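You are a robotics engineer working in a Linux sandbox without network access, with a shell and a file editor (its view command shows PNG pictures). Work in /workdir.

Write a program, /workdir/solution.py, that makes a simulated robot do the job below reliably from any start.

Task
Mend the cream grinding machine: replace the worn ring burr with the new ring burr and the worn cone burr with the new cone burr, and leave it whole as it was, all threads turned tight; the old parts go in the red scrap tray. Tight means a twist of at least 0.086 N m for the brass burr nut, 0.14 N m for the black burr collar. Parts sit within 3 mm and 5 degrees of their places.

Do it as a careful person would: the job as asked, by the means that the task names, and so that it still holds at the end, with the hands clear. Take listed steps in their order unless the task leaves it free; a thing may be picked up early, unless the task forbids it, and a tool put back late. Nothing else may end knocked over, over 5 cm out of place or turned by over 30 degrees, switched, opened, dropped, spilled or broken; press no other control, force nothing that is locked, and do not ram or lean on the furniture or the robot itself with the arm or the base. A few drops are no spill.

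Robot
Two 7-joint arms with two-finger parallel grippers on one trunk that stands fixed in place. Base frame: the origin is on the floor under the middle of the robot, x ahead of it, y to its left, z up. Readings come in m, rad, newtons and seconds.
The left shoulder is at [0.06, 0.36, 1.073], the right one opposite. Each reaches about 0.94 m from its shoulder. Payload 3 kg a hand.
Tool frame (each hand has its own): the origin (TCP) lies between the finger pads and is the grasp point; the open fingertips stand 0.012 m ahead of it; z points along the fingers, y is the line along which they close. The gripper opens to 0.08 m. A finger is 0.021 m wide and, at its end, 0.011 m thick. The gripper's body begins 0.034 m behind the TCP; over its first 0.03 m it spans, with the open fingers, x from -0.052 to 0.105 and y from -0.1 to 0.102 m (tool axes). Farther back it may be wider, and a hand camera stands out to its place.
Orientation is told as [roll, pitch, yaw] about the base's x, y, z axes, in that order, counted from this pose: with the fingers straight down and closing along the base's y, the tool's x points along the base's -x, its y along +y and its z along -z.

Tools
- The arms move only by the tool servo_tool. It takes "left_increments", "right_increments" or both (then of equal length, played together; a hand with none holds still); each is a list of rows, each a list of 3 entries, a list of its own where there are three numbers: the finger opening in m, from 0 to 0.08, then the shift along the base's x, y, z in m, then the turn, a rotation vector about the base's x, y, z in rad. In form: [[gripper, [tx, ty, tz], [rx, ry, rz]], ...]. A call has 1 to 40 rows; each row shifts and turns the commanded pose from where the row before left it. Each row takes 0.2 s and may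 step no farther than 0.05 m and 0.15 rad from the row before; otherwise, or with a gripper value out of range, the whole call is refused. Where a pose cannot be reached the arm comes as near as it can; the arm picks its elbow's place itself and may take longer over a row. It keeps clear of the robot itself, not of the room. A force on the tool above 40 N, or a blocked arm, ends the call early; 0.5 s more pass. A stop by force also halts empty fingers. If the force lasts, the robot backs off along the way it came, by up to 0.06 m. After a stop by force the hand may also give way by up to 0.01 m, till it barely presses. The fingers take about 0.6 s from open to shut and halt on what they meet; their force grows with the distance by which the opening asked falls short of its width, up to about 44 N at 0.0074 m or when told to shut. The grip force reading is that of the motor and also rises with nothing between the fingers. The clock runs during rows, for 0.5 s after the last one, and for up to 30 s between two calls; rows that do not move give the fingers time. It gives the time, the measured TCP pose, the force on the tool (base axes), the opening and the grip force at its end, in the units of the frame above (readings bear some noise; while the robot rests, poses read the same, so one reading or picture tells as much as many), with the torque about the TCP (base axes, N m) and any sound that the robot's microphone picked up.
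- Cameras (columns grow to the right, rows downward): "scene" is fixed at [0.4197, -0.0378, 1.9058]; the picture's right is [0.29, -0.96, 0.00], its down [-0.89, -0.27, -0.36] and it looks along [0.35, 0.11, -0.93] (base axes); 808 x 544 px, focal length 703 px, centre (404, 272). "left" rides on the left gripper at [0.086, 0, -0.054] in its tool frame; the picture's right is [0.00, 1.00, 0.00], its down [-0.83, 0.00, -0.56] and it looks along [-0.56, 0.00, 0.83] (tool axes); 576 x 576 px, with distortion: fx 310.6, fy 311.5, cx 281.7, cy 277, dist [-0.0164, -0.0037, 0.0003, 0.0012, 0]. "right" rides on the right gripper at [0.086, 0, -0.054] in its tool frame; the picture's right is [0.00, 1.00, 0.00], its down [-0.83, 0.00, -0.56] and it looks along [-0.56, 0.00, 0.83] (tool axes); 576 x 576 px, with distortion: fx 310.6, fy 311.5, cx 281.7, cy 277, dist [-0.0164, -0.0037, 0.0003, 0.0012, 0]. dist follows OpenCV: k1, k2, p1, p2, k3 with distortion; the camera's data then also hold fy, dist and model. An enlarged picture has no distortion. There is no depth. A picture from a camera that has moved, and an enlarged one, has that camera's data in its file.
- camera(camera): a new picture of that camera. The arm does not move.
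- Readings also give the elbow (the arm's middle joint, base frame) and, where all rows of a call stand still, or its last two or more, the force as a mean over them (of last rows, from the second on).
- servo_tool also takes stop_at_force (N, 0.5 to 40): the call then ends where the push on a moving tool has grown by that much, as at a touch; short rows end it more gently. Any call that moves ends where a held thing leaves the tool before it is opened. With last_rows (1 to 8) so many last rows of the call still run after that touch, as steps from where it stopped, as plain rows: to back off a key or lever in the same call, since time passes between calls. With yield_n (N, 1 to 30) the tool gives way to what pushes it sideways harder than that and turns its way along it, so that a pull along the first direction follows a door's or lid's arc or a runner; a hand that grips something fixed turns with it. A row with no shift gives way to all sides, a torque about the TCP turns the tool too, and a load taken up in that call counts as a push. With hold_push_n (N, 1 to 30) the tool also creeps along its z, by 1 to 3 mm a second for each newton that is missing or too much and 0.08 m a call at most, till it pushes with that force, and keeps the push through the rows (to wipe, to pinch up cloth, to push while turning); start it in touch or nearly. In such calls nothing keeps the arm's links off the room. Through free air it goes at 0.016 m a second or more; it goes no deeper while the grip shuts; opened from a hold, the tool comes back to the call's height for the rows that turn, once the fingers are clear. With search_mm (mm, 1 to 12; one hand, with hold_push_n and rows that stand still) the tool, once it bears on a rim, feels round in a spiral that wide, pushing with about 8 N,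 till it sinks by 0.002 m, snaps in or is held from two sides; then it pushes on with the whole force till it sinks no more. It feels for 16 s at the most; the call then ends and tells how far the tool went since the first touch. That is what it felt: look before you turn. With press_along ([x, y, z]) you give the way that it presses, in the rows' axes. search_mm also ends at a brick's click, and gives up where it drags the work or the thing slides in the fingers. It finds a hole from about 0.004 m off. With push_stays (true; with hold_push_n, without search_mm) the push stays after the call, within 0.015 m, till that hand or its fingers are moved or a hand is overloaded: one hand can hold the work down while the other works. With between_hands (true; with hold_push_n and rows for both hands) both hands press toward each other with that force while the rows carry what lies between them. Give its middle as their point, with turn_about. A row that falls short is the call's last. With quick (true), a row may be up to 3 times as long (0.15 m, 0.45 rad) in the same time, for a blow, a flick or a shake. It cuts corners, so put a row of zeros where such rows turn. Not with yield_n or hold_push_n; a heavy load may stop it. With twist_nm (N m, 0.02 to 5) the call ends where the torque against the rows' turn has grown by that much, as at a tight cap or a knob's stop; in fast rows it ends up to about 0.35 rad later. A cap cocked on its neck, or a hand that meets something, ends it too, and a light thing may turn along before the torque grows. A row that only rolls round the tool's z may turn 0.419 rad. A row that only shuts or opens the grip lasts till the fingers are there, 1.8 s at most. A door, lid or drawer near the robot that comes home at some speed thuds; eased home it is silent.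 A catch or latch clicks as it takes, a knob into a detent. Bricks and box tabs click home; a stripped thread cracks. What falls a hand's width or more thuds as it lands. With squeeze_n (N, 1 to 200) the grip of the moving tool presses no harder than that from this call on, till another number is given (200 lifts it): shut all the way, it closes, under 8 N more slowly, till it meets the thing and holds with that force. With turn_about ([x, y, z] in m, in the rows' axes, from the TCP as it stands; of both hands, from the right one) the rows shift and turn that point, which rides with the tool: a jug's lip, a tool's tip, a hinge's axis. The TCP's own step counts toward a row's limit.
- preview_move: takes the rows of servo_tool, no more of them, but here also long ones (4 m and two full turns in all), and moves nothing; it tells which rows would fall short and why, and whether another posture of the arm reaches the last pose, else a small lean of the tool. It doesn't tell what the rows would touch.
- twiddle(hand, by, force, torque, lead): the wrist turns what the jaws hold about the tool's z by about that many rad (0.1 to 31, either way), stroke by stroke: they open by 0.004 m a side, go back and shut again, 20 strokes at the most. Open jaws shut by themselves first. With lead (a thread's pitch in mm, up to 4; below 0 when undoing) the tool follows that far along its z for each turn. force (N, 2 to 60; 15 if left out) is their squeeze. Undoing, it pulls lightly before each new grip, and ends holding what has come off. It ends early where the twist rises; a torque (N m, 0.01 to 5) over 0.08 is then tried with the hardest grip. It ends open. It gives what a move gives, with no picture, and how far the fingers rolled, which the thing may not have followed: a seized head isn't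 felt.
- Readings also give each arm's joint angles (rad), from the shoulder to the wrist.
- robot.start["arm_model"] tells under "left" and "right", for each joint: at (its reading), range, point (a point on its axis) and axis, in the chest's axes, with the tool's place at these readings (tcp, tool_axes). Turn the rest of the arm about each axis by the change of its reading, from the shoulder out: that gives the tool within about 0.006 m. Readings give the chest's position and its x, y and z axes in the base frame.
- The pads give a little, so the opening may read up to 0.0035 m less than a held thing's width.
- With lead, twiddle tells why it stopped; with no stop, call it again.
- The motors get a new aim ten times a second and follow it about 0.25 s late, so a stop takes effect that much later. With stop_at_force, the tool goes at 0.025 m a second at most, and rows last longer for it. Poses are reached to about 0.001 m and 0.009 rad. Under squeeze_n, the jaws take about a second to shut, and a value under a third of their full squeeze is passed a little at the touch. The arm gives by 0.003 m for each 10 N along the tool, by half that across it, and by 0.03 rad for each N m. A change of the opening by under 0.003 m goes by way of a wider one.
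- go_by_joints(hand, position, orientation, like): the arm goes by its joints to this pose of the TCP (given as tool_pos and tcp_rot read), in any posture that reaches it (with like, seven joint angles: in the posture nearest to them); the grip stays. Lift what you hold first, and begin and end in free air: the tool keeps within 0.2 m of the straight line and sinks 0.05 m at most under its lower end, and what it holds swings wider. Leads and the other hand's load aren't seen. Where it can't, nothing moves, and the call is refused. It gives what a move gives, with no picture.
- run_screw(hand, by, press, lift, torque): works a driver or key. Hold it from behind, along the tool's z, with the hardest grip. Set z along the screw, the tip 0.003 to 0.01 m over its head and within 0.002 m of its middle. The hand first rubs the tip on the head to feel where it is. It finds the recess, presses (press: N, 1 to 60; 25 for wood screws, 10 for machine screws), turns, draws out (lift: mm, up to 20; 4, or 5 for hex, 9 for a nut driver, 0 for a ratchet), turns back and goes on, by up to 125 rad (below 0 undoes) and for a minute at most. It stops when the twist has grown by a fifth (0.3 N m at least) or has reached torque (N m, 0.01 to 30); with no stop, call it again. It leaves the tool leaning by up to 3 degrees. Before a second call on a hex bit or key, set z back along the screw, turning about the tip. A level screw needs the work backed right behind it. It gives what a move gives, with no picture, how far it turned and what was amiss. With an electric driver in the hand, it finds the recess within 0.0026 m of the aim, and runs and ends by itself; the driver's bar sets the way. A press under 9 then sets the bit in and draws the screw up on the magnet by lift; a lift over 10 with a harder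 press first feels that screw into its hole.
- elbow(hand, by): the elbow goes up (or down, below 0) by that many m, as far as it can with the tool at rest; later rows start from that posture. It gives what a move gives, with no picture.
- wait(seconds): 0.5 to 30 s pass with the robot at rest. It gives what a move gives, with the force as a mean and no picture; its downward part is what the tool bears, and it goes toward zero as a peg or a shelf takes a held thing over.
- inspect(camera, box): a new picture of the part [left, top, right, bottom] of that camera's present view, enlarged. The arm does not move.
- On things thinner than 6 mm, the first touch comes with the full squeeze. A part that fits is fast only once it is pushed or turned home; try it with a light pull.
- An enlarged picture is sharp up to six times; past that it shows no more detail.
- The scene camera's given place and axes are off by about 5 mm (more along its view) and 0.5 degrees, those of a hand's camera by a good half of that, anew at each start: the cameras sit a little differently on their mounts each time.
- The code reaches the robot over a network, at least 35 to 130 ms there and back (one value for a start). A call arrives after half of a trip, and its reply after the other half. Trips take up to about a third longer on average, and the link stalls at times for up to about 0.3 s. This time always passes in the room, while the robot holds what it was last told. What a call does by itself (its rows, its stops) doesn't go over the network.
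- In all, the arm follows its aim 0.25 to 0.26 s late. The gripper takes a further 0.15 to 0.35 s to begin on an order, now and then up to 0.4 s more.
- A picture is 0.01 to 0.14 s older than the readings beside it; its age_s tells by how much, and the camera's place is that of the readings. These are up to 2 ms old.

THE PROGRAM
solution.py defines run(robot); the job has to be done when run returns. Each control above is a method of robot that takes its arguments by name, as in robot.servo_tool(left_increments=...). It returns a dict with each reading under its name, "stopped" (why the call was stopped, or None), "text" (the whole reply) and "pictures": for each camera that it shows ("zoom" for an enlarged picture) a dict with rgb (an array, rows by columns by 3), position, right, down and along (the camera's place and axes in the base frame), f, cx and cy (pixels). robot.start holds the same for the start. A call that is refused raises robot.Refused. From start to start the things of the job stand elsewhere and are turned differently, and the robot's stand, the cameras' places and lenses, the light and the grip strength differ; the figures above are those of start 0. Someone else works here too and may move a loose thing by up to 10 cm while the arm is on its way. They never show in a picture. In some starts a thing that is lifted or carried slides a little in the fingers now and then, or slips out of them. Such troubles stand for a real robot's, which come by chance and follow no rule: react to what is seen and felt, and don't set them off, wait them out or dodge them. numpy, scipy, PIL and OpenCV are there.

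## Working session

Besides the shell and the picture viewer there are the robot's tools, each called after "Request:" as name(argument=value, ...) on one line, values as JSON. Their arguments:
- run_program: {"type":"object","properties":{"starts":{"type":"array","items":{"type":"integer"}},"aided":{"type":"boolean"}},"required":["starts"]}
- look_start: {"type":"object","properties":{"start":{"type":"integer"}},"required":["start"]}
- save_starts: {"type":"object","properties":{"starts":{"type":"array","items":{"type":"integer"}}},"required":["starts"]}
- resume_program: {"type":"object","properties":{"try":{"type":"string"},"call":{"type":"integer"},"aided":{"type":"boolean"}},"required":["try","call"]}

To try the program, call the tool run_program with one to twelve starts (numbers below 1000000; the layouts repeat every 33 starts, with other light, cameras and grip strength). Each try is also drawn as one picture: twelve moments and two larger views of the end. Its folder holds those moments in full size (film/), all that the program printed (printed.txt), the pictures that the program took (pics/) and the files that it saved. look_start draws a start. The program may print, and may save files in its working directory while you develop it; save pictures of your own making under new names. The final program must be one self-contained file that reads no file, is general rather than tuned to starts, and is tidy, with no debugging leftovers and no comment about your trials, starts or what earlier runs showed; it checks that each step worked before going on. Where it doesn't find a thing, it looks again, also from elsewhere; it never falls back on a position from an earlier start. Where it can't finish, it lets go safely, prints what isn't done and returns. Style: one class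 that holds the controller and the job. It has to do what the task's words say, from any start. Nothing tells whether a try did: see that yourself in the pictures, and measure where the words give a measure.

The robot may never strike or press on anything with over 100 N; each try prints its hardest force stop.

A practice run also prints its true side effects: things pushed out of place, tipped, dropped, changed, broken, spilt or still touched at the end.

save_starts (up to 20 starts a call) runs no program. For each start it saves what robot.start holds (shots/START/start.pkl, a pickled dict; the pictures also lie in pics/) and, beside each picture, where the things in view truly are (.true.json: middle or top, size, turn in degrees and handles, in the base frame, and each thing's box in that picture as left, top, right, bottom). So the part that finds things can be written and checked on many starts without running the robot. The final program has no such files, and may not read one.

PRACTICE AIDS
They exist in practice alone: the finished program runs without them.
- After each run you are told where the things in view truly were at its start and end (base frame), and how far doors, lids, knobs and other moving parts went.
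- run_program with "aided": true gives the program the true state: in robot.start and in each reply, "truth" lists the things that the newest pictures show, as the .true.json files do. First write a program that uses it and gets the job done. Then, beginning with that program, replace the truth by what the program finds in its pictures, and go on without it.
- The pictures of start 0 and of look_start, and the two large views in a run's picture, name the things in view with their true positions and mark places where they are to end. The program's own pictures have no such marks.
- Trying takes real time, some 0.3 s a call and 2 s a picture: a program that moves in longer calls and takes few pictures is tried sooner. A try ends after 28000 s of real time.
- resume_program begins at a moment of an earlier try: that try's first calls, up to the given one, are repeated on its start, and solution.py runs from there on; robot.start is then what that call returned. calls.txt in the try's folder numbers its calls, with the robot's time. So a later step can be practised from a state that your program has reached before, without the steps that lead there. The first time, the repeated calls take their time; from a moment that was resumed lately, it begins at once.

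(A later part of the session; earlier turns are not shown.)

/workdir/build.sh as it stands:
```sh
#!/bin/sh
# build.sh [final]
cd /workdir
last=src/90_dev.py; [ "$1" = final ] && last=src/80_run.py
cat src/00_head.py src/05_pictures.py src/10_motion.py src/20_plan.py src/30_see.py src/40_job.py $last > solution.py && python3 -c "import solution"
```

View /workdir/v.png

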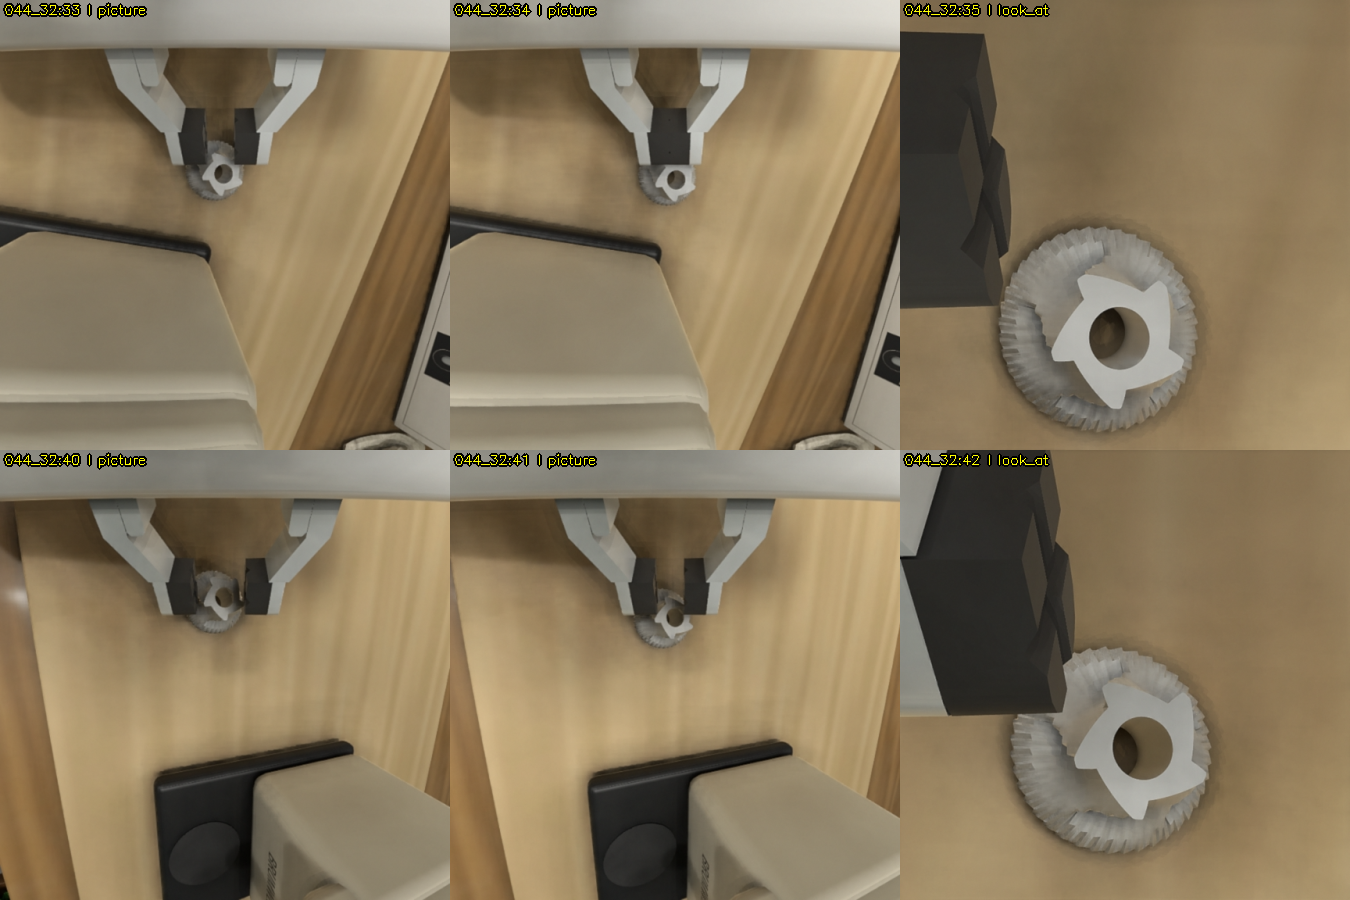

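```bash
cd /workdir && rm -rf src_pinch && cp -r src src_pinch && cp src_038a/*.py src/ && sh build.sh final && cmp solution.py old/final_038a.py && sed -n 1,300p src/05_pictures.py; awk 'length>100' solution.py | wc -l; python3 -m pyflakes solution.py 2>&1 | head
```

```text
# ---------------------------------------------------------------------- outlines in pictures

def prepared(picture, shift=(0, 0, 0), turn=(0, 0, 0)):
    """A picture without distortion, its camera put right by a shift and a turn in its own axes."""
    rgb, f = picture["rgb"], picture["f"]
    centre = np.array([picture["cx"], picture["cy"]])
    if "dist" in picture:
        lens = [np.array([[f, 0, centre[0]], [0, fy, centre[1]], [0, 0, 1]])
                for fy in (picture["fy"], f)]
        rgb = cv2.undistort(rgb, lens[0], np.array(picture["dist"]), None, lens[1])
    axes = np.array([picture["right"], picture["down"], picture["along"]])
    return dict(rgb=rgb, f=f, centre=centre, edges={}, eye=picture["position"] + shift @ axes,
                axes=Rotation.from_rotvec(turn).as_matrix() @ axes)


def project(view, points):
    """Pixels, as complex numbers, at which the points appear."""
    seen = (points - view["eye"]) @ view["axes"].T
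    scale = view["f"] / np.maximum(seen[..., 2], 1e-3)
    return complex(*view["centre"]) + (seen[..., 0] + 1j * seen[..., 1]) * scale


def on_level(view, pixels, height):
    """The points at this height that appear at the pixels."""
    flat = (np.asarray(pixels) - complex(*view["centre"])) / view["f"]
    rays = np.stack([flat.real, flat.imag, np.ones(flat.shape)], -1) @ view["axes"]
    return view["eye"] + rays * ((height - view["eye"][2]) / np.minimum(rays[..., 2:], -1e-3))


def in_picture(view, pixels, margin=2):
    rows, columns = view["rgb"].shape[:2]
    return (pixels.real > margin) & (pixels.real < columns - margin) \
        & (pixels.imag > margin) & (pixels.imag < rows - margin)


def sample(image, pixels):
    pixels = np.atleast_2d(pixels) - (0.5 + 0.5j)
    return cv2.remap(image, pixels.real.astype(np.float32), pixels.imag.astype(np.float32),
                     cv2.INTER_LINEAR)


def edge_field(view, blur):
    """For each pixel the square of the colour gradient as a complex number: raw, and levelled."""
    if blur not in view["edges"]:
        lab = cv2.cvtColor(view["rgb"].astype(np.float32) / 255, cv2.COLOR_RGB2Lab)
        lab = cv2.GaussianBlur(lab * np.float32([1, 1.4, 1.4]), (0, 0), blur)
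        across, down = (cv2.Sobel(lab, -1, k, 1 - k) * (blur / 8) for k in (1, 0))
        raw = np.dstack([(across ** 2 - down ** 2).sum(2), (2 * across * down).sum(2)])
        size = np.hypot(raw[..., 0], raw[..., 1])
        around = cv2.blur(np.sqrt(size), (int(8 * blur) + 1,) * 2) ** 2
        view["edges"][blur] = raw, raw / (size + around + 0.3)[..., None]
    return view["edges"][blur]


def edge_strength(field, pixels, normals):
    """How strongly the picture changes along the normals (unit complex numbers) at the pixels."""
    found = sample(field, pixels)
    return found[..., 0] * (normals ** 2).real + found[..., 1] * (normals ** 2).imag


def is_hidden(points, eye, pieces):
    """Which of the points a stack of round pieces hides from the eye, all in the stack's frame."""
    solid = np.zeros((1100, 200), np.uint8)  # a half section, four pixels to the mm
    for kind, lift in pieces:
        corners = np.array(PROFILES[kind])[:, :2] + (0, 1000 * lift + 10)
        cv2.fillPoly(solid, [np.round(corners * 4).astype(np.int32)], 1)
    solid = cv2.erode(solid, np.ones((3, 3), np.uint8))
    towards = (eye - points) / np.linalg.norm(eye - points, axis=1, keepdims=True)
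    way = points[:, None] + towards[:, None] * np.arange(0.001, 0.09, 0.001)[:, None]
    rows = np.clip(np.round(way[..., 2] * 4000 + 40).astype(int), 0, 1099)
    columns = np.minimum(np.round(np.hypot(way[..., 0], way[..., 1]) * 4000).astype(int), 199)
    return solid[rows, columns].any(1)


def outline(pieces, eye, hiding=()):
    """The visible edges of a stack of round pieces, each given as (kind, height of its foot).

    Gives pairs of points a short way apart along the edges, in the frame of the stack."""
    distance, bearing = np.hypot(*eye[:2]), np.arctan2(eye[1], eye[0])
    step = max(r for kind, _ in pieces for r, _, _ in PROFILES[kind]) / 13000
    marks = []
    for kind, lift in pieces:
        corners = np.array(PROFILES[kind]) * (0.001, 0.001, 1) + (0, lift, 0)
        for k, (r, z, look) in enumerate(corners):
            if look == HIDDEN:
                continue
            angles = np.linspace(0, 2 * np.pi, max(int(2 * np.pi * r / step), 24), endpoint=False)
            before = corners[k] - corners[k - 1]
            after = corners[(k + 1) % len(corners)] - corners[k]
            if look == ROUNDED:
                outside = distance * np.cos(angles - bearing) - r
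                facing = [side[1] * outside - side[0] * (eye[2] - z) for side in (before, after)]
                angles = angles[facing[0] * facing[1] < 0]
            marks += [[(r, angle, z), (r, angle + 0.01, z)] for angle in angles]
            flare, rise, change = after
            if look + change != HIDDEN and rise > 0.002:
                limb = (r - flare / rise * (z - eye[2])) / distance
                shares = np.arange(step / 2, rise, step) / rise if abs(limb) < 1 else []
                marks += [[(r + s * flare, bearing + side * np.arccos(limb), z + s * rise)
                           for s in (share, share + 0.01)] for share in shares for side in (-1, 1)]
    r, angle, z = np.moveaxis(np.array(marks), -1, 0)
    marks = np.stack([r * np.cos(angle), r * np.sin(angle), z], -1)
    return marks[~is_hidden(marks[:, 0], eye, (*pieces, *hiding))]


def placed_outline(view, pieces, foot, axis, hiding=()):
    turn = standing(axis)
    return foot + outline(pieces, (view["eye"] - foot) @ turn, hiding) @ turn.T


def in_pixels(view, marks):
    """Pixels and unit normals of an outline."""
    pixels = project(view, marks)
    along = pixels[:, 1] - pixels[:, 0]
    return pixels[:, 0], 1j * along / np.maximum(np.abs(along), 1e-9)


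def match(view, marks, shifts, blur):
    """How well the outline, moved by each of the shifts, lies on edges of the picture."""
    _, normals = in_pixels(view, marks)
    field = edge_field(view, blur)[1]
    return np.concatenate([
        edge_strength(field, project(view, marks[:, 0] + shifts[k:k + 4000, None]), normals).mean(1)
        for k in range(0, len(shifts), 4000)])


def nearest_edges(view, marks, reach, blur):
    """For each point of an outline: the edge within reach (px), its normal and how plain it is."""
    pixels, normals = in_pixels(view, marks)
    steps = np.linspace(-reach, reach, 21)
    probes = pixels[:, None] + normals[:, None] * steps
    raw, levelled = (edge_strength(field, probes, normals[:, None])
                     for field in edge_field(view, blur))
    raw = np.sqrt(np.maximum(raw, 0))
    peak = (raw[:, 1:-1] > raw[:, :-2]) & (raw[:, 1:-1] >= raw[:, 2:])
    plain = np.where(peak & in_picture(view, probes[:, 1:-1]), np.maximum(levelled[:, 1:-1], 0), 0)
    best = np.argmax(plain * (1 - 0.6 * (steps[1:-1] / reach) ** 2), axis=1)
    each = np.arange(len(best))
    before, at, after = (raw[each, best + k] for k in range(3))
    between = 0.5 * (after - before) / np.maximum(2 * at - before - after, 1e-9)
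    offset = steps[best + 1] + np.clip(between, -0.5, 0.5) * (steps[1] - steps[0])
    return pixels + normals * offset, normals, plain[each, best]


def share_seen(view, marks, reach):
    """How much of an outline has a plain edge within reach (px)."""
    return np.mean(np.clip(nearest_edges(view, marks, reach, 1.2)[2] / 0.4, 0, 1) ** 2)


def adjust(view, outline_at, guess, spread, reaches):
    """Find the numbers with which outline_at(numbers) lies best on the picture's edges.

    They are expected at zero, give or take spread. Gives them and the share of it that was seen."""
    numbers, spread = np.array(guess, float), np.array(spread)
    marks = outline_at(numbers)
    pixel_size = np.mean((marks[:, 0] - view["eye"]) @ view["axes"][2]) / view["f"]
    for reach in reaches:
        edges, normals, plain = nearest_edges(view, marks, reach, 1.2 if reach < 7 else 2.5)
        for _ in range(3):
            pixels = project(view, marks[:, 0])
            miss = ((edges - pixels) / normals).real
            nudged = np.array([project(view, outline_at(numbers + change)[:, 0])
                               for change in 1e-4 * np.eye(len(spread))])
            slopes = ((nudged - pixels) / normals).real.T / 1e-4
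            weights = plain ** 2 / (1 + (miss / (0.3 * reach)) ** 2)
            weights *= 30 / len(miss) / max(0.00015 / pixel_size, 0.5) ** 2
            numbers += np.linalg.solve((slopes.T * weights) @ slopes + np.diag(spread ** -2.0),
                                       (slopes.T * weights) @ miss - numbers / spread ** 2)
            marks = outline_at(numbers)
    return numbers, share_seen(view, marks, reaches[-1])


def coarseness(view, marks):
    """The blur (px) with which to look for an outline, and the step (m) that goes with it."""
    size = np.std(project(view, marks[:, 0]))
    blur = 5.0 if size > 60 else 2.5 if size > 25 else 1.2
    return blur, 1.3 * blur * np.mean((marks[:, 0] - view["eye"]) @ view["axes"][2]) / view["f"]


def locate(view, pieces, foot, axis, spread, hiding=()):
    """Find a stack near this foot and axis; spread tells how near: sideways, in height, in tilt.

    Gives its foot, its axis and the share of its outline that was seen."""
    turn = standing(axis)
    points = outline(pieces, (view["eye"] - foot) @ turn, hiding)
    if len(points) < 10 \
            or np.mean(in_picture(view, project(view, foot + points[:, 0] @ turn.T))) < 0.3:
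        return foot, axis, 0.0
    middle = np.mean(points[:, 0, 2]) * UP
    pivot = foot + turn @ middle

    def leaning(numbers):
        return turn @ Rotation.from_rotvec([*numbers[3:], 0]).as_matrix()

    def placed(numbers, points):
        return pivot + numbers[:3] + (points - middle) @ leaning(numbers).T

    sigmas = np.array(spread)[[0, 0, 1, 2, 2]]
    blur, step = coarseness(view, placed(np.zeros(5), points))
    shifts = lattice(2.5 * sigmas[:3], max(step, (np.prod(5 * sigmas[:3]) / 12000) ** (1 / 3)))
    lean_step = max(1.2 * step / np.std(points[:, 0], 0).max(), sigmas[3] / 1.01)
    leans = lattice(2 * sigmas[3:], lean_step) if sigmas[3] > 0.05 else [(0, 0)]
    score = np.array([match(view, placed(np.r_[0, 0, 0, lean], points[::2]), shifts, blur)
                      for lean in leans]) - 0.004 * np.sum((shifts / sigmas[:3]) ** 2, 1)
    k, j = np.unravel_index(np.argmax(score), score.shape)
    guess = np.r_[shifts[j], leans[k]]
    for reaches in ((2.4, 2.4, 1.6), (1.6, 1.0, 0.6)):
        eye = middle + (view["eye"] - pivot - guess[:3]) @ leaning(guess)
        points = outline(pieces, eye, hiding)
        guess, seen = adjust(view, lambda numbers: placed(numbers, points), guess, sigmas,
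                             np.maximum(blur * np.array(reaches), 2.0))
    if abs(np.mean(in_pixels(view, placed(guess, points))[1] ** 2)) > 0.62:
        seen = 0.0  # from here the outline is little more than a line, which any edge would fit
    return placed(guess, np.zeros(3)), leaning(guess)[:, 2], seen


def locate_any_way_up(view, kind, middle, spread):
    """Like locate, for a part that may lie in any way about this middle."""
    piece, half = [(kind, 0.0)], SHAPES[kind]["height"] / 2
    blur, step = coarseness(view, placed_outline(view, piece, middle, UP))
    shifts = lattice((2 * spread, 2 * spread, 0.0), max(1.3 * step, spread / 6)) @ view["axes"]
    found = []
    for heights, tilt, favour in ((np.r_[1, -1, np.zeros(34)], 0.04, 0.1),  # at rest on a level
                                  (np.linspace(0.98, -0.98, 140), 0.09, 0.0)):
        bearings, widths = 2.4 * np.arange(len(heights)), np.sqrt(1 - heights ** 2)
        tried = []
        for axis in np.c_[widths * np.cos(bearings), widths * np.sin(bearings), heights]:
            foot = middle - half * axis
            score = match(view, placed_outline(view, piece, foot, axis)[::2], shifts, 1.6 * blur)
            tried.append((score.max() + 0.03 * axis[2], foot + shifts[np.argmax(score)], axis))
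        for _, foot, axis in sorted(tried, key=lambda each: -each[0])[:7]:
            foot, axis, seen = locate(view, piece, foot, axis, (0.002, 0.003, tilt))
            found.append((seen + favour + 0.03 * axis[2], foot, axis, tilt))
    _, foot, axis, tilt = max(found, key=lambda each: each[0])
    return locate(view, piece, foot, axis, (0.002, 0.002, tilt))


def is_reversed(view, kind, foot, axis, expected):
    """Whether a part whose two ends have much the same outline is really the other way round.

    Only its foot has a round mouth. If neither end faces the camera, the expected axis decides."""
    shape = SHAPES[kind]
    if "mouth" not in shape:
        return False
    foot_is_near = (foot + axis * shape["height"] / 2 - view["eye"]) @ axis > 0
    end = foot if foot_is_near else foot + axis * shape["height"]
    if abs((end - view["eye"]) @ axis) < 0.62 * np.linalg.norm(end - view["eye"]):
        return axis @ expected < -0.5
    angles = np.linspace(0, 2 * np.pi, 60, endpoint=False)[:, None] + (0, 0.01)
    rim = shape["mouth"] * np.stack([np.cos(angles), np.sin(angles), 0 * angles], -1)
    shifts = lattice((0.0012, 0.0012, 0.0), 0.0003) @ view["axes"]
    blur = 2.5 if np.linalg.norm(end - view["eye"]) < 0.0002 * view["f"] else 1.2
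    return foot_is_near != (match(view, end + rim @ standing(axis).T, shifts, blur).max() > 0.35)


def sweep(view, pieces, middle, halves):
    """The place on a level stretch at which an upright stack fits the picture best."""
    shifts = lattice((0.03, 0.03, 0.0), 0.003)
    best = (-1.0, middle)
    for tile in middle + lattice((*halves, 0.0), 0.06):
        if in_picture(view, project(view, tile + 0.15 * UP), -30):
            score = match(view, placed_outline(view, pieces, tile, UP)[::4], shifts, 1.6)
            if score.max() > best[0]:
                best = (score.max(), tile + shifts[np.argmax(score)])
    return best


def rectangle(half_x, half_y, height, shift=0.0):
    """The outline of a level rectangle, without its rounded corners."""
    marks = []
    for side, share in itertools.product((-1, 1), np.linspace(-0.85, 0.85, 24)):
        marks.append([(shift + side * half_x, s * half_y, height) for s in (share, share + 0.01)])
        marks.append([(shift + s * half_x, side * half_y, height) for s in (share, share + 0.01)])
    return np.array(marks)


def fit_flat(views, marks, middle, halves, yaws):
    """The place and yaw at which an outline that stands level fits the pictures best."""
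    shifts = lattice((*halves, 0.0), 0.003)
    for blur in (2.5, 1.2):
        outlines = [middle + marks @ turned(yaw).T for yaw in yaws]
        score = np.array([sum(match(view, each, shifts, blur) for view in views)
                          for each in outlines])
        k, j = np.unravel_index(np.argmax(score), score.shape)
        middle, yaw = middle + shifts[j], yaws[k]
        shifts = lattice((0.004, 0.004, 0.0), 0.001)
        yaws = yaw + np.linspace(-1, 1, 9) * (yaws[1] - yaws[0])
    return middle, yaw, score.max()


def tint(rgb):
    """Brightness, redness and blueness, as logarithms."""
    red, green, blue = np.moveaxis(np.log(rgb.astype(np.float32) + 8), -1, 0)
    return np.stack([green, red - green, blue - green], -1)


def covered(view, points):
    """A mask of the pixels inside the hull of the points."""
0
python3.13: No module named pyflakes
```

Request:
run_program(starts=[562,563,564,565,566,567,568,569,570,571,572,573])

```text
start 562: the program ran to its end; ended at 890 s after 526 calls; force stops 0; side effects: none; picture: runs/045_start562/film.png
truly, at the start (base frame, m): new cone burr middle [0.568, 0.128, 0.759], turned -32.0 degrees; new ring burr middle [0.727, 0.151, 0.764], turned -79.0 degrees; bean hopper middle [0.713, 0.01, 0.923], turned -90.0 degrees; black burr collar middle [0.713, 0.01, 0.885], turned -90.0 degrees; walnut hopper lid middle [0.713, 0.01, 0.955], turned -90.0 degrees; scrap top [0.808, -0.235, 0.756], turned -90.0 degrees; cream grinding machine middle [0.695, 0.01, 0.826], turned -90.0 degrees
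truly, at the end (base frame, m): bean hopper middle [0.713, 0.01, 0.923], turned -90.0 degrees; black burr collar middle [0.713, 0.01, 0.885], turned 115.0 degrees; walnut hopper lid middle [0.713, 0.01, 0.955], turned -90.0 degrees; worn ring burr middle [0.809, -0.271, 0.768], turned 153.0 degrees; worn cone burr middle [0.807, -0.209, 0.768], turned -39.0 degrees; scrap top [0.808, -0.235, 0.756], turned -90.0 degrees
the nut holds against a twist of 0.11 N m or more
the collar holds against a twist of 0.17 N m or more
the machine is mended

start 563: the program ran to its end; ended at 1004 s after 604 calls; force stops 0; side effects: none; picture: runs/045_start563/film.png
truly, at the start (base frame, m): new cone burr middle [0.649, 0.266, 0.764], turned -123.0 degrees; new ring burr middle [0.756, 0.156, 0.764], turned 102.0 degrees; bean hopper middle [0.763, 0.06, 0.923], turned -90.0 degrees; black burr collar middle [0.763, 0.06, 0.885], turned -90.0 degrees; walnut hopper lid middle [0.763, 0.06, 0.955], turned -90.0 degrees; scrap top [0.858, -0.185, 0.756], turned -90.0 degrees; cream grinding machine middle [0.745, 0.059, 0.826], turned -90.0 degrees
truly, at the end (base frame, m): bean hopper middle [0.762, 0.06, 0.923], turned -89.0 degrees; black burr collar middle [0.762, 0.06, 0.885], turned 114.0 degrees; walnut hopper lid middle [0.762, 0.06, 0.955], turned -89.0 degrees; worn ring burr middle [0.855, -0.226, 0.768], turned -112.0 degrees; worn cone burr middle [0.849, -0.159, 0.768], turned -173.0 degrees; scrap top [0.857, -0.185, 0.756], turned -90.0 degrees
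the nut holds against a twist of 0.11 N m or more
the new ring slipped out of the left hand
the collar holds against a twist of 0.17 N m or more
the machine is mended

start 564: the program ran to its end; ended at 871 s after 497 calls; force stops 0; side effects: none; picture: runs/045_start564/film.png
truly, at the start (base frame, m): new cone burr middle [0.75, 0.104, 0.764], turned 14.0 degrees; new ring burr middle [0.692, 0.204, 0.764], turned -130.0 degrees; bean hopper middle [0.763, -0.04, 0.923], turned -90.0 degrees; black burr collar middle [0.763, -0.04, 0.885], turned -90.0 degrees; walnut hopper lid middle [0.763, -0.04, 0.955], turned -90.0 degrees; scrap top [0.858, -0.285, 0.756], turned -90.0 degrees
truly, at the end (base frame, m): bean hopper middle [0.763, -0.04, 0.923], turned -89.0 degrees; black burr collar middle [0.763, -0.04, 0.885], turned 114.0 degrees; walnut hopper lid middle [0.763, -0.04, 0.955], turned -89.0 degrees; worn ring burr middle [0.861, -0.252, 0.768], turned -49.0 degrees; worn cone burr middle [0.838, -0.312, 0.768], turned -123.0 degrees; scrap top [0.858, -0.285, 0.756], turned -90.0 degrees
the nut holds against a twist of 0.11 N m or more
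the collar holds against a twist of 0.17 N m or more
the machine is mended

start 565: the program ran to its end; ended at 887 s after 496 calls; force stops 0; side effects: none; picture: runs/045_start565/film.png
truly, at the start (base frame, m): new cone burr middle [0.744, 0.211, 0.764], turned -43.0 degrees; new ring burr middle [0.825, 0.164, 0.764], turned -152.0 degrees; bean hopper middle [0.763, -0.04, 0.923], turned -90.0 degrees; black burr collar middle [0.763, -0.04, 0.885], turned -90.0 degrees; walnut hopper lid middle [0.763, -0.04, 0.955], turned -90.0 degrees; scrap top [0.858, -0.285, 0.756], turned -90.0 degrees; cream grinding machine middle [0.745, -0.041, 0.826], turned -90.0 degrees; red scrap tray middle [0.858, -0.285, 0.765], turned -90.0 degrees
truly, at the end (base frame, m): bean hopper middle [0.763, -0.039, 0.923], turned -91.0 degrees; black burr collar middle [0.763, -0.04, 0.885], turned 114.0 degrees; walnut hopper lid middle [0.763, -0.039, 0.955], turned -91.0 degrees; worn ring burr middle [0.857, -0.321, 0.768], turned -25.0 degrees; worn cone burr middle [0.839, -0.258, 0.768], turned -119.0 degrees; scrap top [0.858, -0.285, 0.756], turned -90.0 degrees
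the nut holds against a twist of 0.11 N m or more
the collar holds against a twist of 0.17 N m or more
the machine is mended

start 566: the program ran to its end; ended at 829 s after 489 calls; force stops 0; side effects: none; picture: runs/045_start566/film.png
truly, at the start (base frame, m): new cone burr middle [0.759, 0.021, 0.764], turned -59.0 degrees; new ring burr middle [0.813, 0.113, 0.764], turned -168.0 degrees; bean hopper middle [0.713, -0.09, 0.923], turned -90.0 degrees; black burr collar middle [0.713, -0.09, 0.885], turned -90.0 degrees; walnut hopper lid middle [0.713, -0.09, 0.955], turned -90.0 degrees; scrap top [0.808, -0.335, 0.756], turned -90.0 degrees; cream grinding machine middle [0.695, -0.09, 0.826], turned -90.0 degrees
truly, at the end (base frame, m): bean hopper middle [0.713, -0.09, 0.923], turned -91.0 degrees; black burr collar middle [0.713, -0.09, 0.885], turned 76.0 degrees; walnut hopper lid middle [0.713, -0.09, 0.955], turned -91.0 degrees; worn ring burr middle [0.809, -0.298, 0.768], turned 156.0 degrees; worn cone burr middle [0.808, -0.362, 0.768], turned -27.0 degrees; scrap top [0.808, -0.335, 0.756], turned -90.0 degrees
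the nut holds against a twist of 0.11 N m or more
the collar holds against a twist of 0.17 N m or more
the machine is mended

start 567: the program ran to its end; ended at 877 s after 485 calls; force stops 0; side effects: none; picture: runs/045_start567/film.png
truly, at the start (base frame, m): new cone burr middle [0.833, 0.067, 0.764], turned 75.0 degrees; new ring burr middle [0.732, 0.213, 0.764], turned -129.0 degrees; bean hopper middle [0.763, -0.04, 0.923], turned -90.0 degrees; black burr collar middle [0.763, -0.04, 0.885], turned -90.0 degrees; walnut hopper lid middle [0.763, -0.04, 0.955], turned -90.0 degrees; scrap top [0.858, -0.285, 0.756], turned -90.0 degrees
truly, at the end (base frame, m): bean hopper middle [0.763, -0.041, 0.923], turned -90.0 degrees; black burr collar middle [0.763, -0.04, 0.885], turned 117.0 degrees; walnut hopper lid middle [0.763, -0.041, 0.955], turned -90.0 degrees; worn ring burr middle [0.857, -0.321, 0.768], turned -25.0 degrees; worn cone burr middle [0.838, -0.258, 0.768], turned -119.0 degrees; scrap top [0.858, -0.285, 0.756], turned -90.0 degrees
the nut holds against a twist of 0.11 N m or more
the collar holds against a twist of 0.17 N m or more
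the machine is mended

start 568: the program ran to its end; ended at 858 s after 496 calls; force stops 0; side effects: none; picture: runs/045_start568/film.png
truly, at the start (base frame, m): new cone burr middle [0.7, 0.257, 0.764], turned -103.0 degrees; new ring burr middle [0.836, 0.172, 0.764], turned -38.0 degrees; bean hopper middle [0.713, 0.01, 0.923], turned -90.0 degrees; black burr collar middle [0.713, 0.01, 0.885], turned -90.0 degrees; walnut hopper lid middle [0.713, 0.01, 0.955], turned -90.0 degrees; scrap top [0.808, -0.235, 0.756], turned -90.0 degrees; cream grinding machine middle [0.695, 0.009, 0.826], turned -90.0 degrees
truly, at the end (base frame, m): bean hopper middle [0.713, 0.01, 0.923], turned -90.0 degrees; black burr collar middle [0.713, 0.01, 0.885], turned 62.0 degrees; walnut hopper lid middle [0.713, 0.01, 0.955], turned -90.0 degrees; worn ring burr middle [0.809, -0.273, 0.768], turned 152.0 degrees; worn cone burr middle [0.807, -0.211, 0.768], turned -36.0 degrees; scrap top [0.808, -0.235, 0.756], turned -90.0 degrees
the nut holds against a twist of 0.11 N m or more
the collar holds against a twist of 0.17 N m or more
the machine is mended

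start 569: the program ran to its end; ended at 826 s after 469 calls; force stops 0; side effects: none; picture: runs/045_start569/film.png
truly, at the start (base frame, m): new cone burr middle [0.606, 0.157, 0.764], turned -78.0 degrees; new ring burr middle [0.662, 0.211, 0.764], turned -3.0 degrees; bean hopper middle [0.713, 0.01, 0.923], turned -90.0 degrees; black burr collar middle [0.713, 0.01, 0.885], turned -90.0 degrees; walnut hopper lid middle [0.713, 0.01, 0.955], turned -90.0 degrees; scrap top [0.808, -0.235, 0.756], turned -90.0 degrees; cream grinding machine middle [0.695, 0.009, 0.826], turned -90.0 degrees
truly, at the end (base frame, m): bean hopper middle [0.713, 0.009, 0.923], turned -91.0 degrees; black burr collar middle [0.713, 0.009, 0.885], turned 114.0 degrees; walnut hopper lid middle [0.713, 0.009, 0.955], turned -91.0 degrees; worn ring burr middle [0.811, -0.2, 0.768], turned -35.0 degrees; worn cone burr middle [0.805, -0.262, 0.768], turned 149.0 degrees; scrap top [0.808, -0.235, 0.756], turned -90.0 degrees
the worn cone slipped out of the right hand
the new cone slipped out of the left hand
the nut holds against a twist of 0.11 N m or more
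the collar holds against a twist of 0.17 N m or more
the machine is mended

start 570: the program ran to its end; ended at 891 s after 512 calls; force stops 0; side effects: none; picture: runs/045_start570/film.png
truly, at the start (base frame, m): new cone burr middle [0.672, 0.129, 0.764], turned 152.0 degrees; new ring burr middle [0.737, 0.156, 0.764], turned 111.0 degrees; bean hopper middle [0.763, -0.04, 0.923], turned -90.0 degrees; black burr collar middle [0.763, -0.04, 0.885], turned -90.0 degrees; walnut hopper lid middle [0.763, -0.04, 0.955], turned -90.0 degrees; scrap top [0.858, -0.285, 0.756], turned -90.0 degrees
truly, at the end (base frame, m): bean hopper middle [0.763, -0.04, 0.923], turned -91.0 degrees; black burr collar middle [0.763, -0.04, 0.885], turned 112.0 degrees; walnut hopper lid middle [0.763, -0.04, 0.955], turned -91.0 degrees; worn ring burr middle [0.858, -0.326, 0.768], turned -40.0 degrees; worn cone burr middle [0.84, -0.259, 0.768], turned -119.0 degrees; scrap top [0.858, -0.285, 0.756], turned -90.0 degrees
the nut holds against a twist of 0.11 N m or more
the collar holds against a twist of 0.17 N m or more
the machine is mended

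start 571: the program ran to its end; ended at 995 s after 509 calls; force stops 0; side effects: none; picture: runs/045_start571/film.png
truly, at the start (base frame, m): new cone burr middle [0.765, 0.15, 0.764], turned -60.0 degrees; new ring burr middle [0.785, 0.217, 0.764], turned 0.0 degrees; bean hopper middle [0.713, -0.04, 0.923], turned -90.0 degrees; black burr collar middle [0.713, -0.04, 0.885], turned -90.0 degrees; walnut hopper lid middle [0.713, -0.04, 0.955], turned -90.0 degrees; scrap top [0.808, -0.285, 0.756], turned -90.0 degrees
truly, at the end (base frame, m): bean hopper middle [0.713, -0.04, 0.923], turned -91.0 degrees; black burr collar middle [0.713, -0.04, 0.885], turned 50.0 degrees; walnut hopper lid middle [0.713, -0.04, 0.955], turned -91.0 degrees; worn ring burr middle [0.806, -0.321, 0.768], turned -27.0 degrees; worn cone burr middle [0.808, -0.257, 0.768], turned 154.0 degrees; scrap top [0.808, -0.285, 0.756], turned -90.0 degrees
the nut slipped out of the right hand
the nut slipped out of the left hand
the nut holds against a twist of 0.11 N m or more
the collar holds against a twist of 0.17 N m or more
the machine is mended

start 572: the program ran to its end; ended at 804 s after 467 calls; force stops 0; side effects: none; picture: runs/045_start572/film.png
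truly, at the start (base frame, m): new cone burr middle [0.596, 0.075, 0.764], turned 108.0 degrees; new ring burr middle [0.688, 0.149, 0.764], turned 8.0 degrees; bean hopper middle [0.713, -0.09, 0.923], turned -90.0 degrees; black burr collar middle [0.713, -0.09, 0.885], turned -90.0 degrees; walnut hopper lid middle [0.713, -0.09, 0.955], turned -90.0 degrees; scrap top [0.808, -0.335, 0.756], turned -90.0 degrees; cream grinding machine middle [0.695, -0.091, 0.826], turned -90.0 degrees
truly, at the end (base frame, m): bean hopper middle [0.713, -0.091, 0.923], turned -93.0 degrees; black burr collar middle [0.713, -0.09, 0.885], turned -24.0 degrees; walnut hopper lid middle [0.713, -0.091, 0.955], turned -93.0 degrees; worn ring burr middle [0.807, -0.298, 0.768], turned 157.0 degrees; worn cone burr middle [0.807, -0.362, 0.768], turned -22.0 degrees; scrap top [0.808, -0.335, 0.756], turned -90.0 degrees
the new cone slipped out of the left hand
the nut holds against a twist of 0.11 N m or more
the collar holds against a twist of 0.17 N m or more
the machine is mended

start 573: the program ran to its end; ended at 776 s after 460 calls; force stops 0; side effects: none; picture: runs/045_start573/film.png
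truly, at the start (base frame, m): new cone burr middle [0.668, 0.245, 0.764], turned -105.0 degrees; new ring burr middle [0.568, 0.239, 0.76], turned 64.0 degrees; bean hopper middle [0.713, 0.06, 0.923], turned -90.0 degrees; black burr collar middle [0.713, 0.06, 0.885], turned -90.0 degrees; walnut hopper lid middle [0.713, 0.06, 0.955], turned -90.0 degrees; scrap top [0.808, -0.185, 0.756], turned -90.0 degrees; cream grinding machine middle [0.695, 0.059, 0.826], turned -90.0 degrees
truly, at the end (base frame, m): bean hopper middle [0.713, 0.059, 0.923], turned -91.0 degrees; black burr collar middle [0.713, 0.06, 0.885], turned 115.0 degrees; walnut hopper lid middle [0.713, 0.059, 0.955], turned -91.0 degrees; worn ring burr middle [0.808, -0.15, 0.768], turned -35.0 degrees; worn cone burr middle [0.806, -0.212, 0.768], turned -40.0 degrees; scrap top [0.808, -0.185, 0.756], turned -90.0 degrees
the nut holds against a twist of 0.11 N m or more
the collar holds against a twist of 0.17 N m or more
the machine is mended
```

View /workdir/runs/045_start571/film.png

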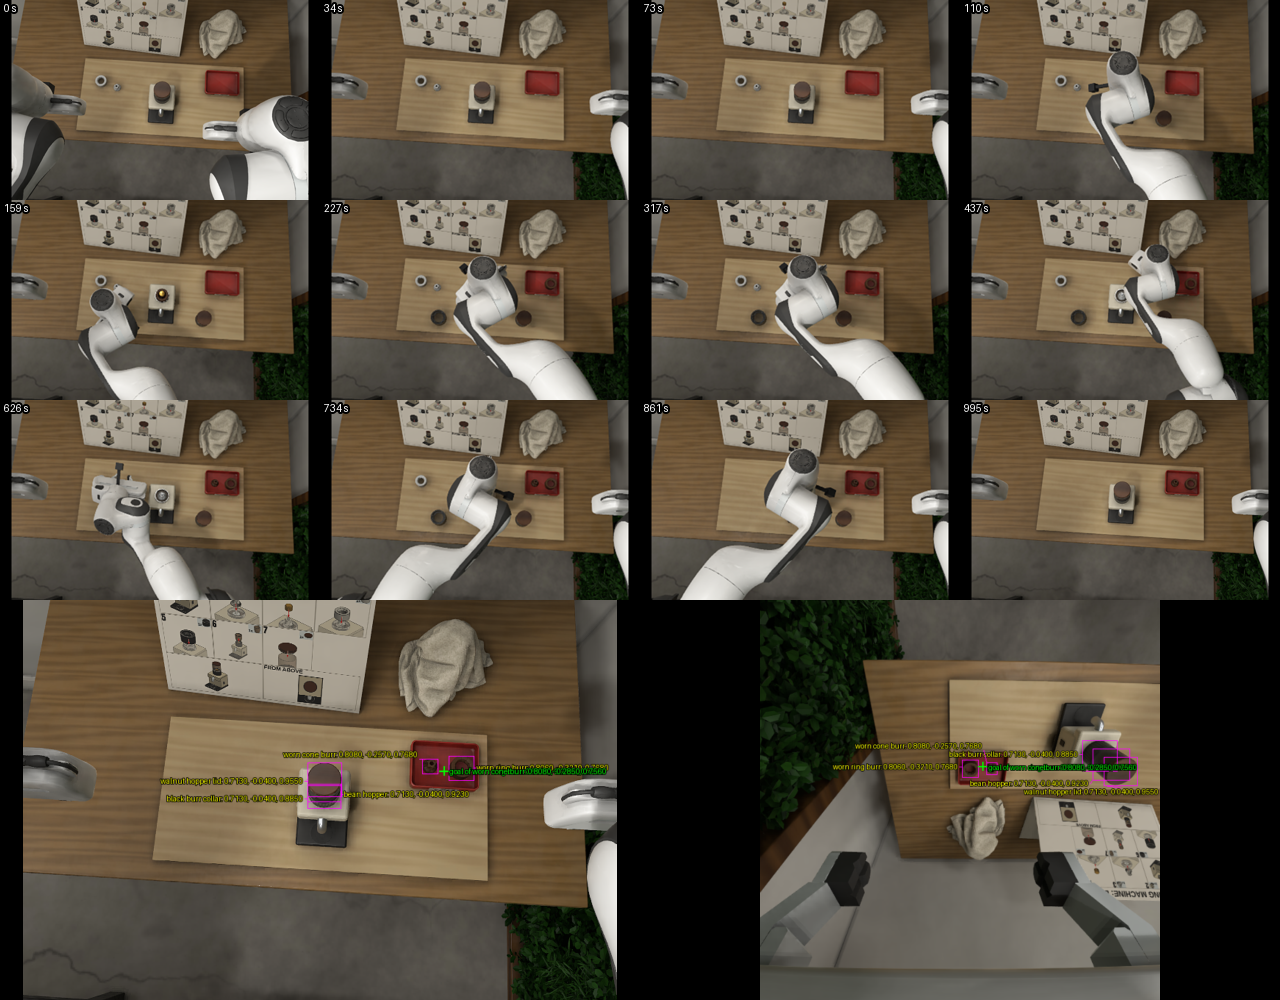

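```bash
cd /workdir; cp solution.py old/final_045.py; ls runs/045_start571 runs/045_start571/film; ls runs/045_start571/pics | tail -8; tail -30 runs/045_start571/calls.txt | cut -c1-170
```

```text
runs/045_start571:
calls.txt
film
film.png
pics
printed.txt
solution.py

runs/045_start571/film:
00_0s.png
01_34s.png
02_73s.png
03_110s.png
04_159s.png
05_227s.png
06_317s.png
07_437s.png
08_626s.png
09_734s.png
10_861s.png
11_995s.png
555_left.json
555_left.png
558_right.json
558_right.png
560_zoom.json
560_zoom.png
562_zoom.json
562_zoom.png
480 955.5 s inspect
481 956.8 s servo_tool
482 958.2 s servo_tool
483 959.2 s servo_tool
484 960.2 s servo_tool
485 961.1 s servo_tool
486 962.1 s servo_tool
487 965.0 s servo_tool
488 966.2 s servo_tool
489 968.2 s servo_tool
490 969.2 s servo_tool
491 970.4 s servo_tool
492 970.5 s inspect
493 971.9 s servo_tool
494 972.9 s servo_tool
495 973.0 s inspect
496 975.3 s servo_tool
497 975.4 s camera
498 977.9 s servo_tool
499 980.3 s servo_tool
500 980.4 s camera
501 983.2 s servo_tool
502 986.1 s servo_tool
503 986.2 s camera
504 988.6 s servo_tool
505 988.7 s inspect
506 990.9 s servo_tool
507 991.0 s inspect
508 992.4 s servo_tool
509 995.2 s servo_tool
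```

```bash
cd /workdir && cat > x31.py <<'EOF'
import glob,sys,cv2,numpy as np
tiles=[]
for run in sorted(glob.glob('runs/'+sys.argv[1]+'_*')):
    z=sorted(glob.glob(run+'/pics/*_zoom.png'),key=lambda f:int(f.split('/')[-1].split('_')[0]))
    for k in (-11,-8):
        im=cv2.resize(cv2.imread(z[k])[::-1,::-1].copy(),(260,260),interpolation=cv2.INTER_AREA)
        cv2.putText(im,run[-3:],(4,16),0,0.55,(0,255,255),2); tiles.append(im)
cv2.imwrite('v.png',np.vstack([np.hstack(tiles[i:i+6]) for i in range(0,len(tiles),6)]))
EOF
python3 x31.py 045
```

```text
(no output)
```

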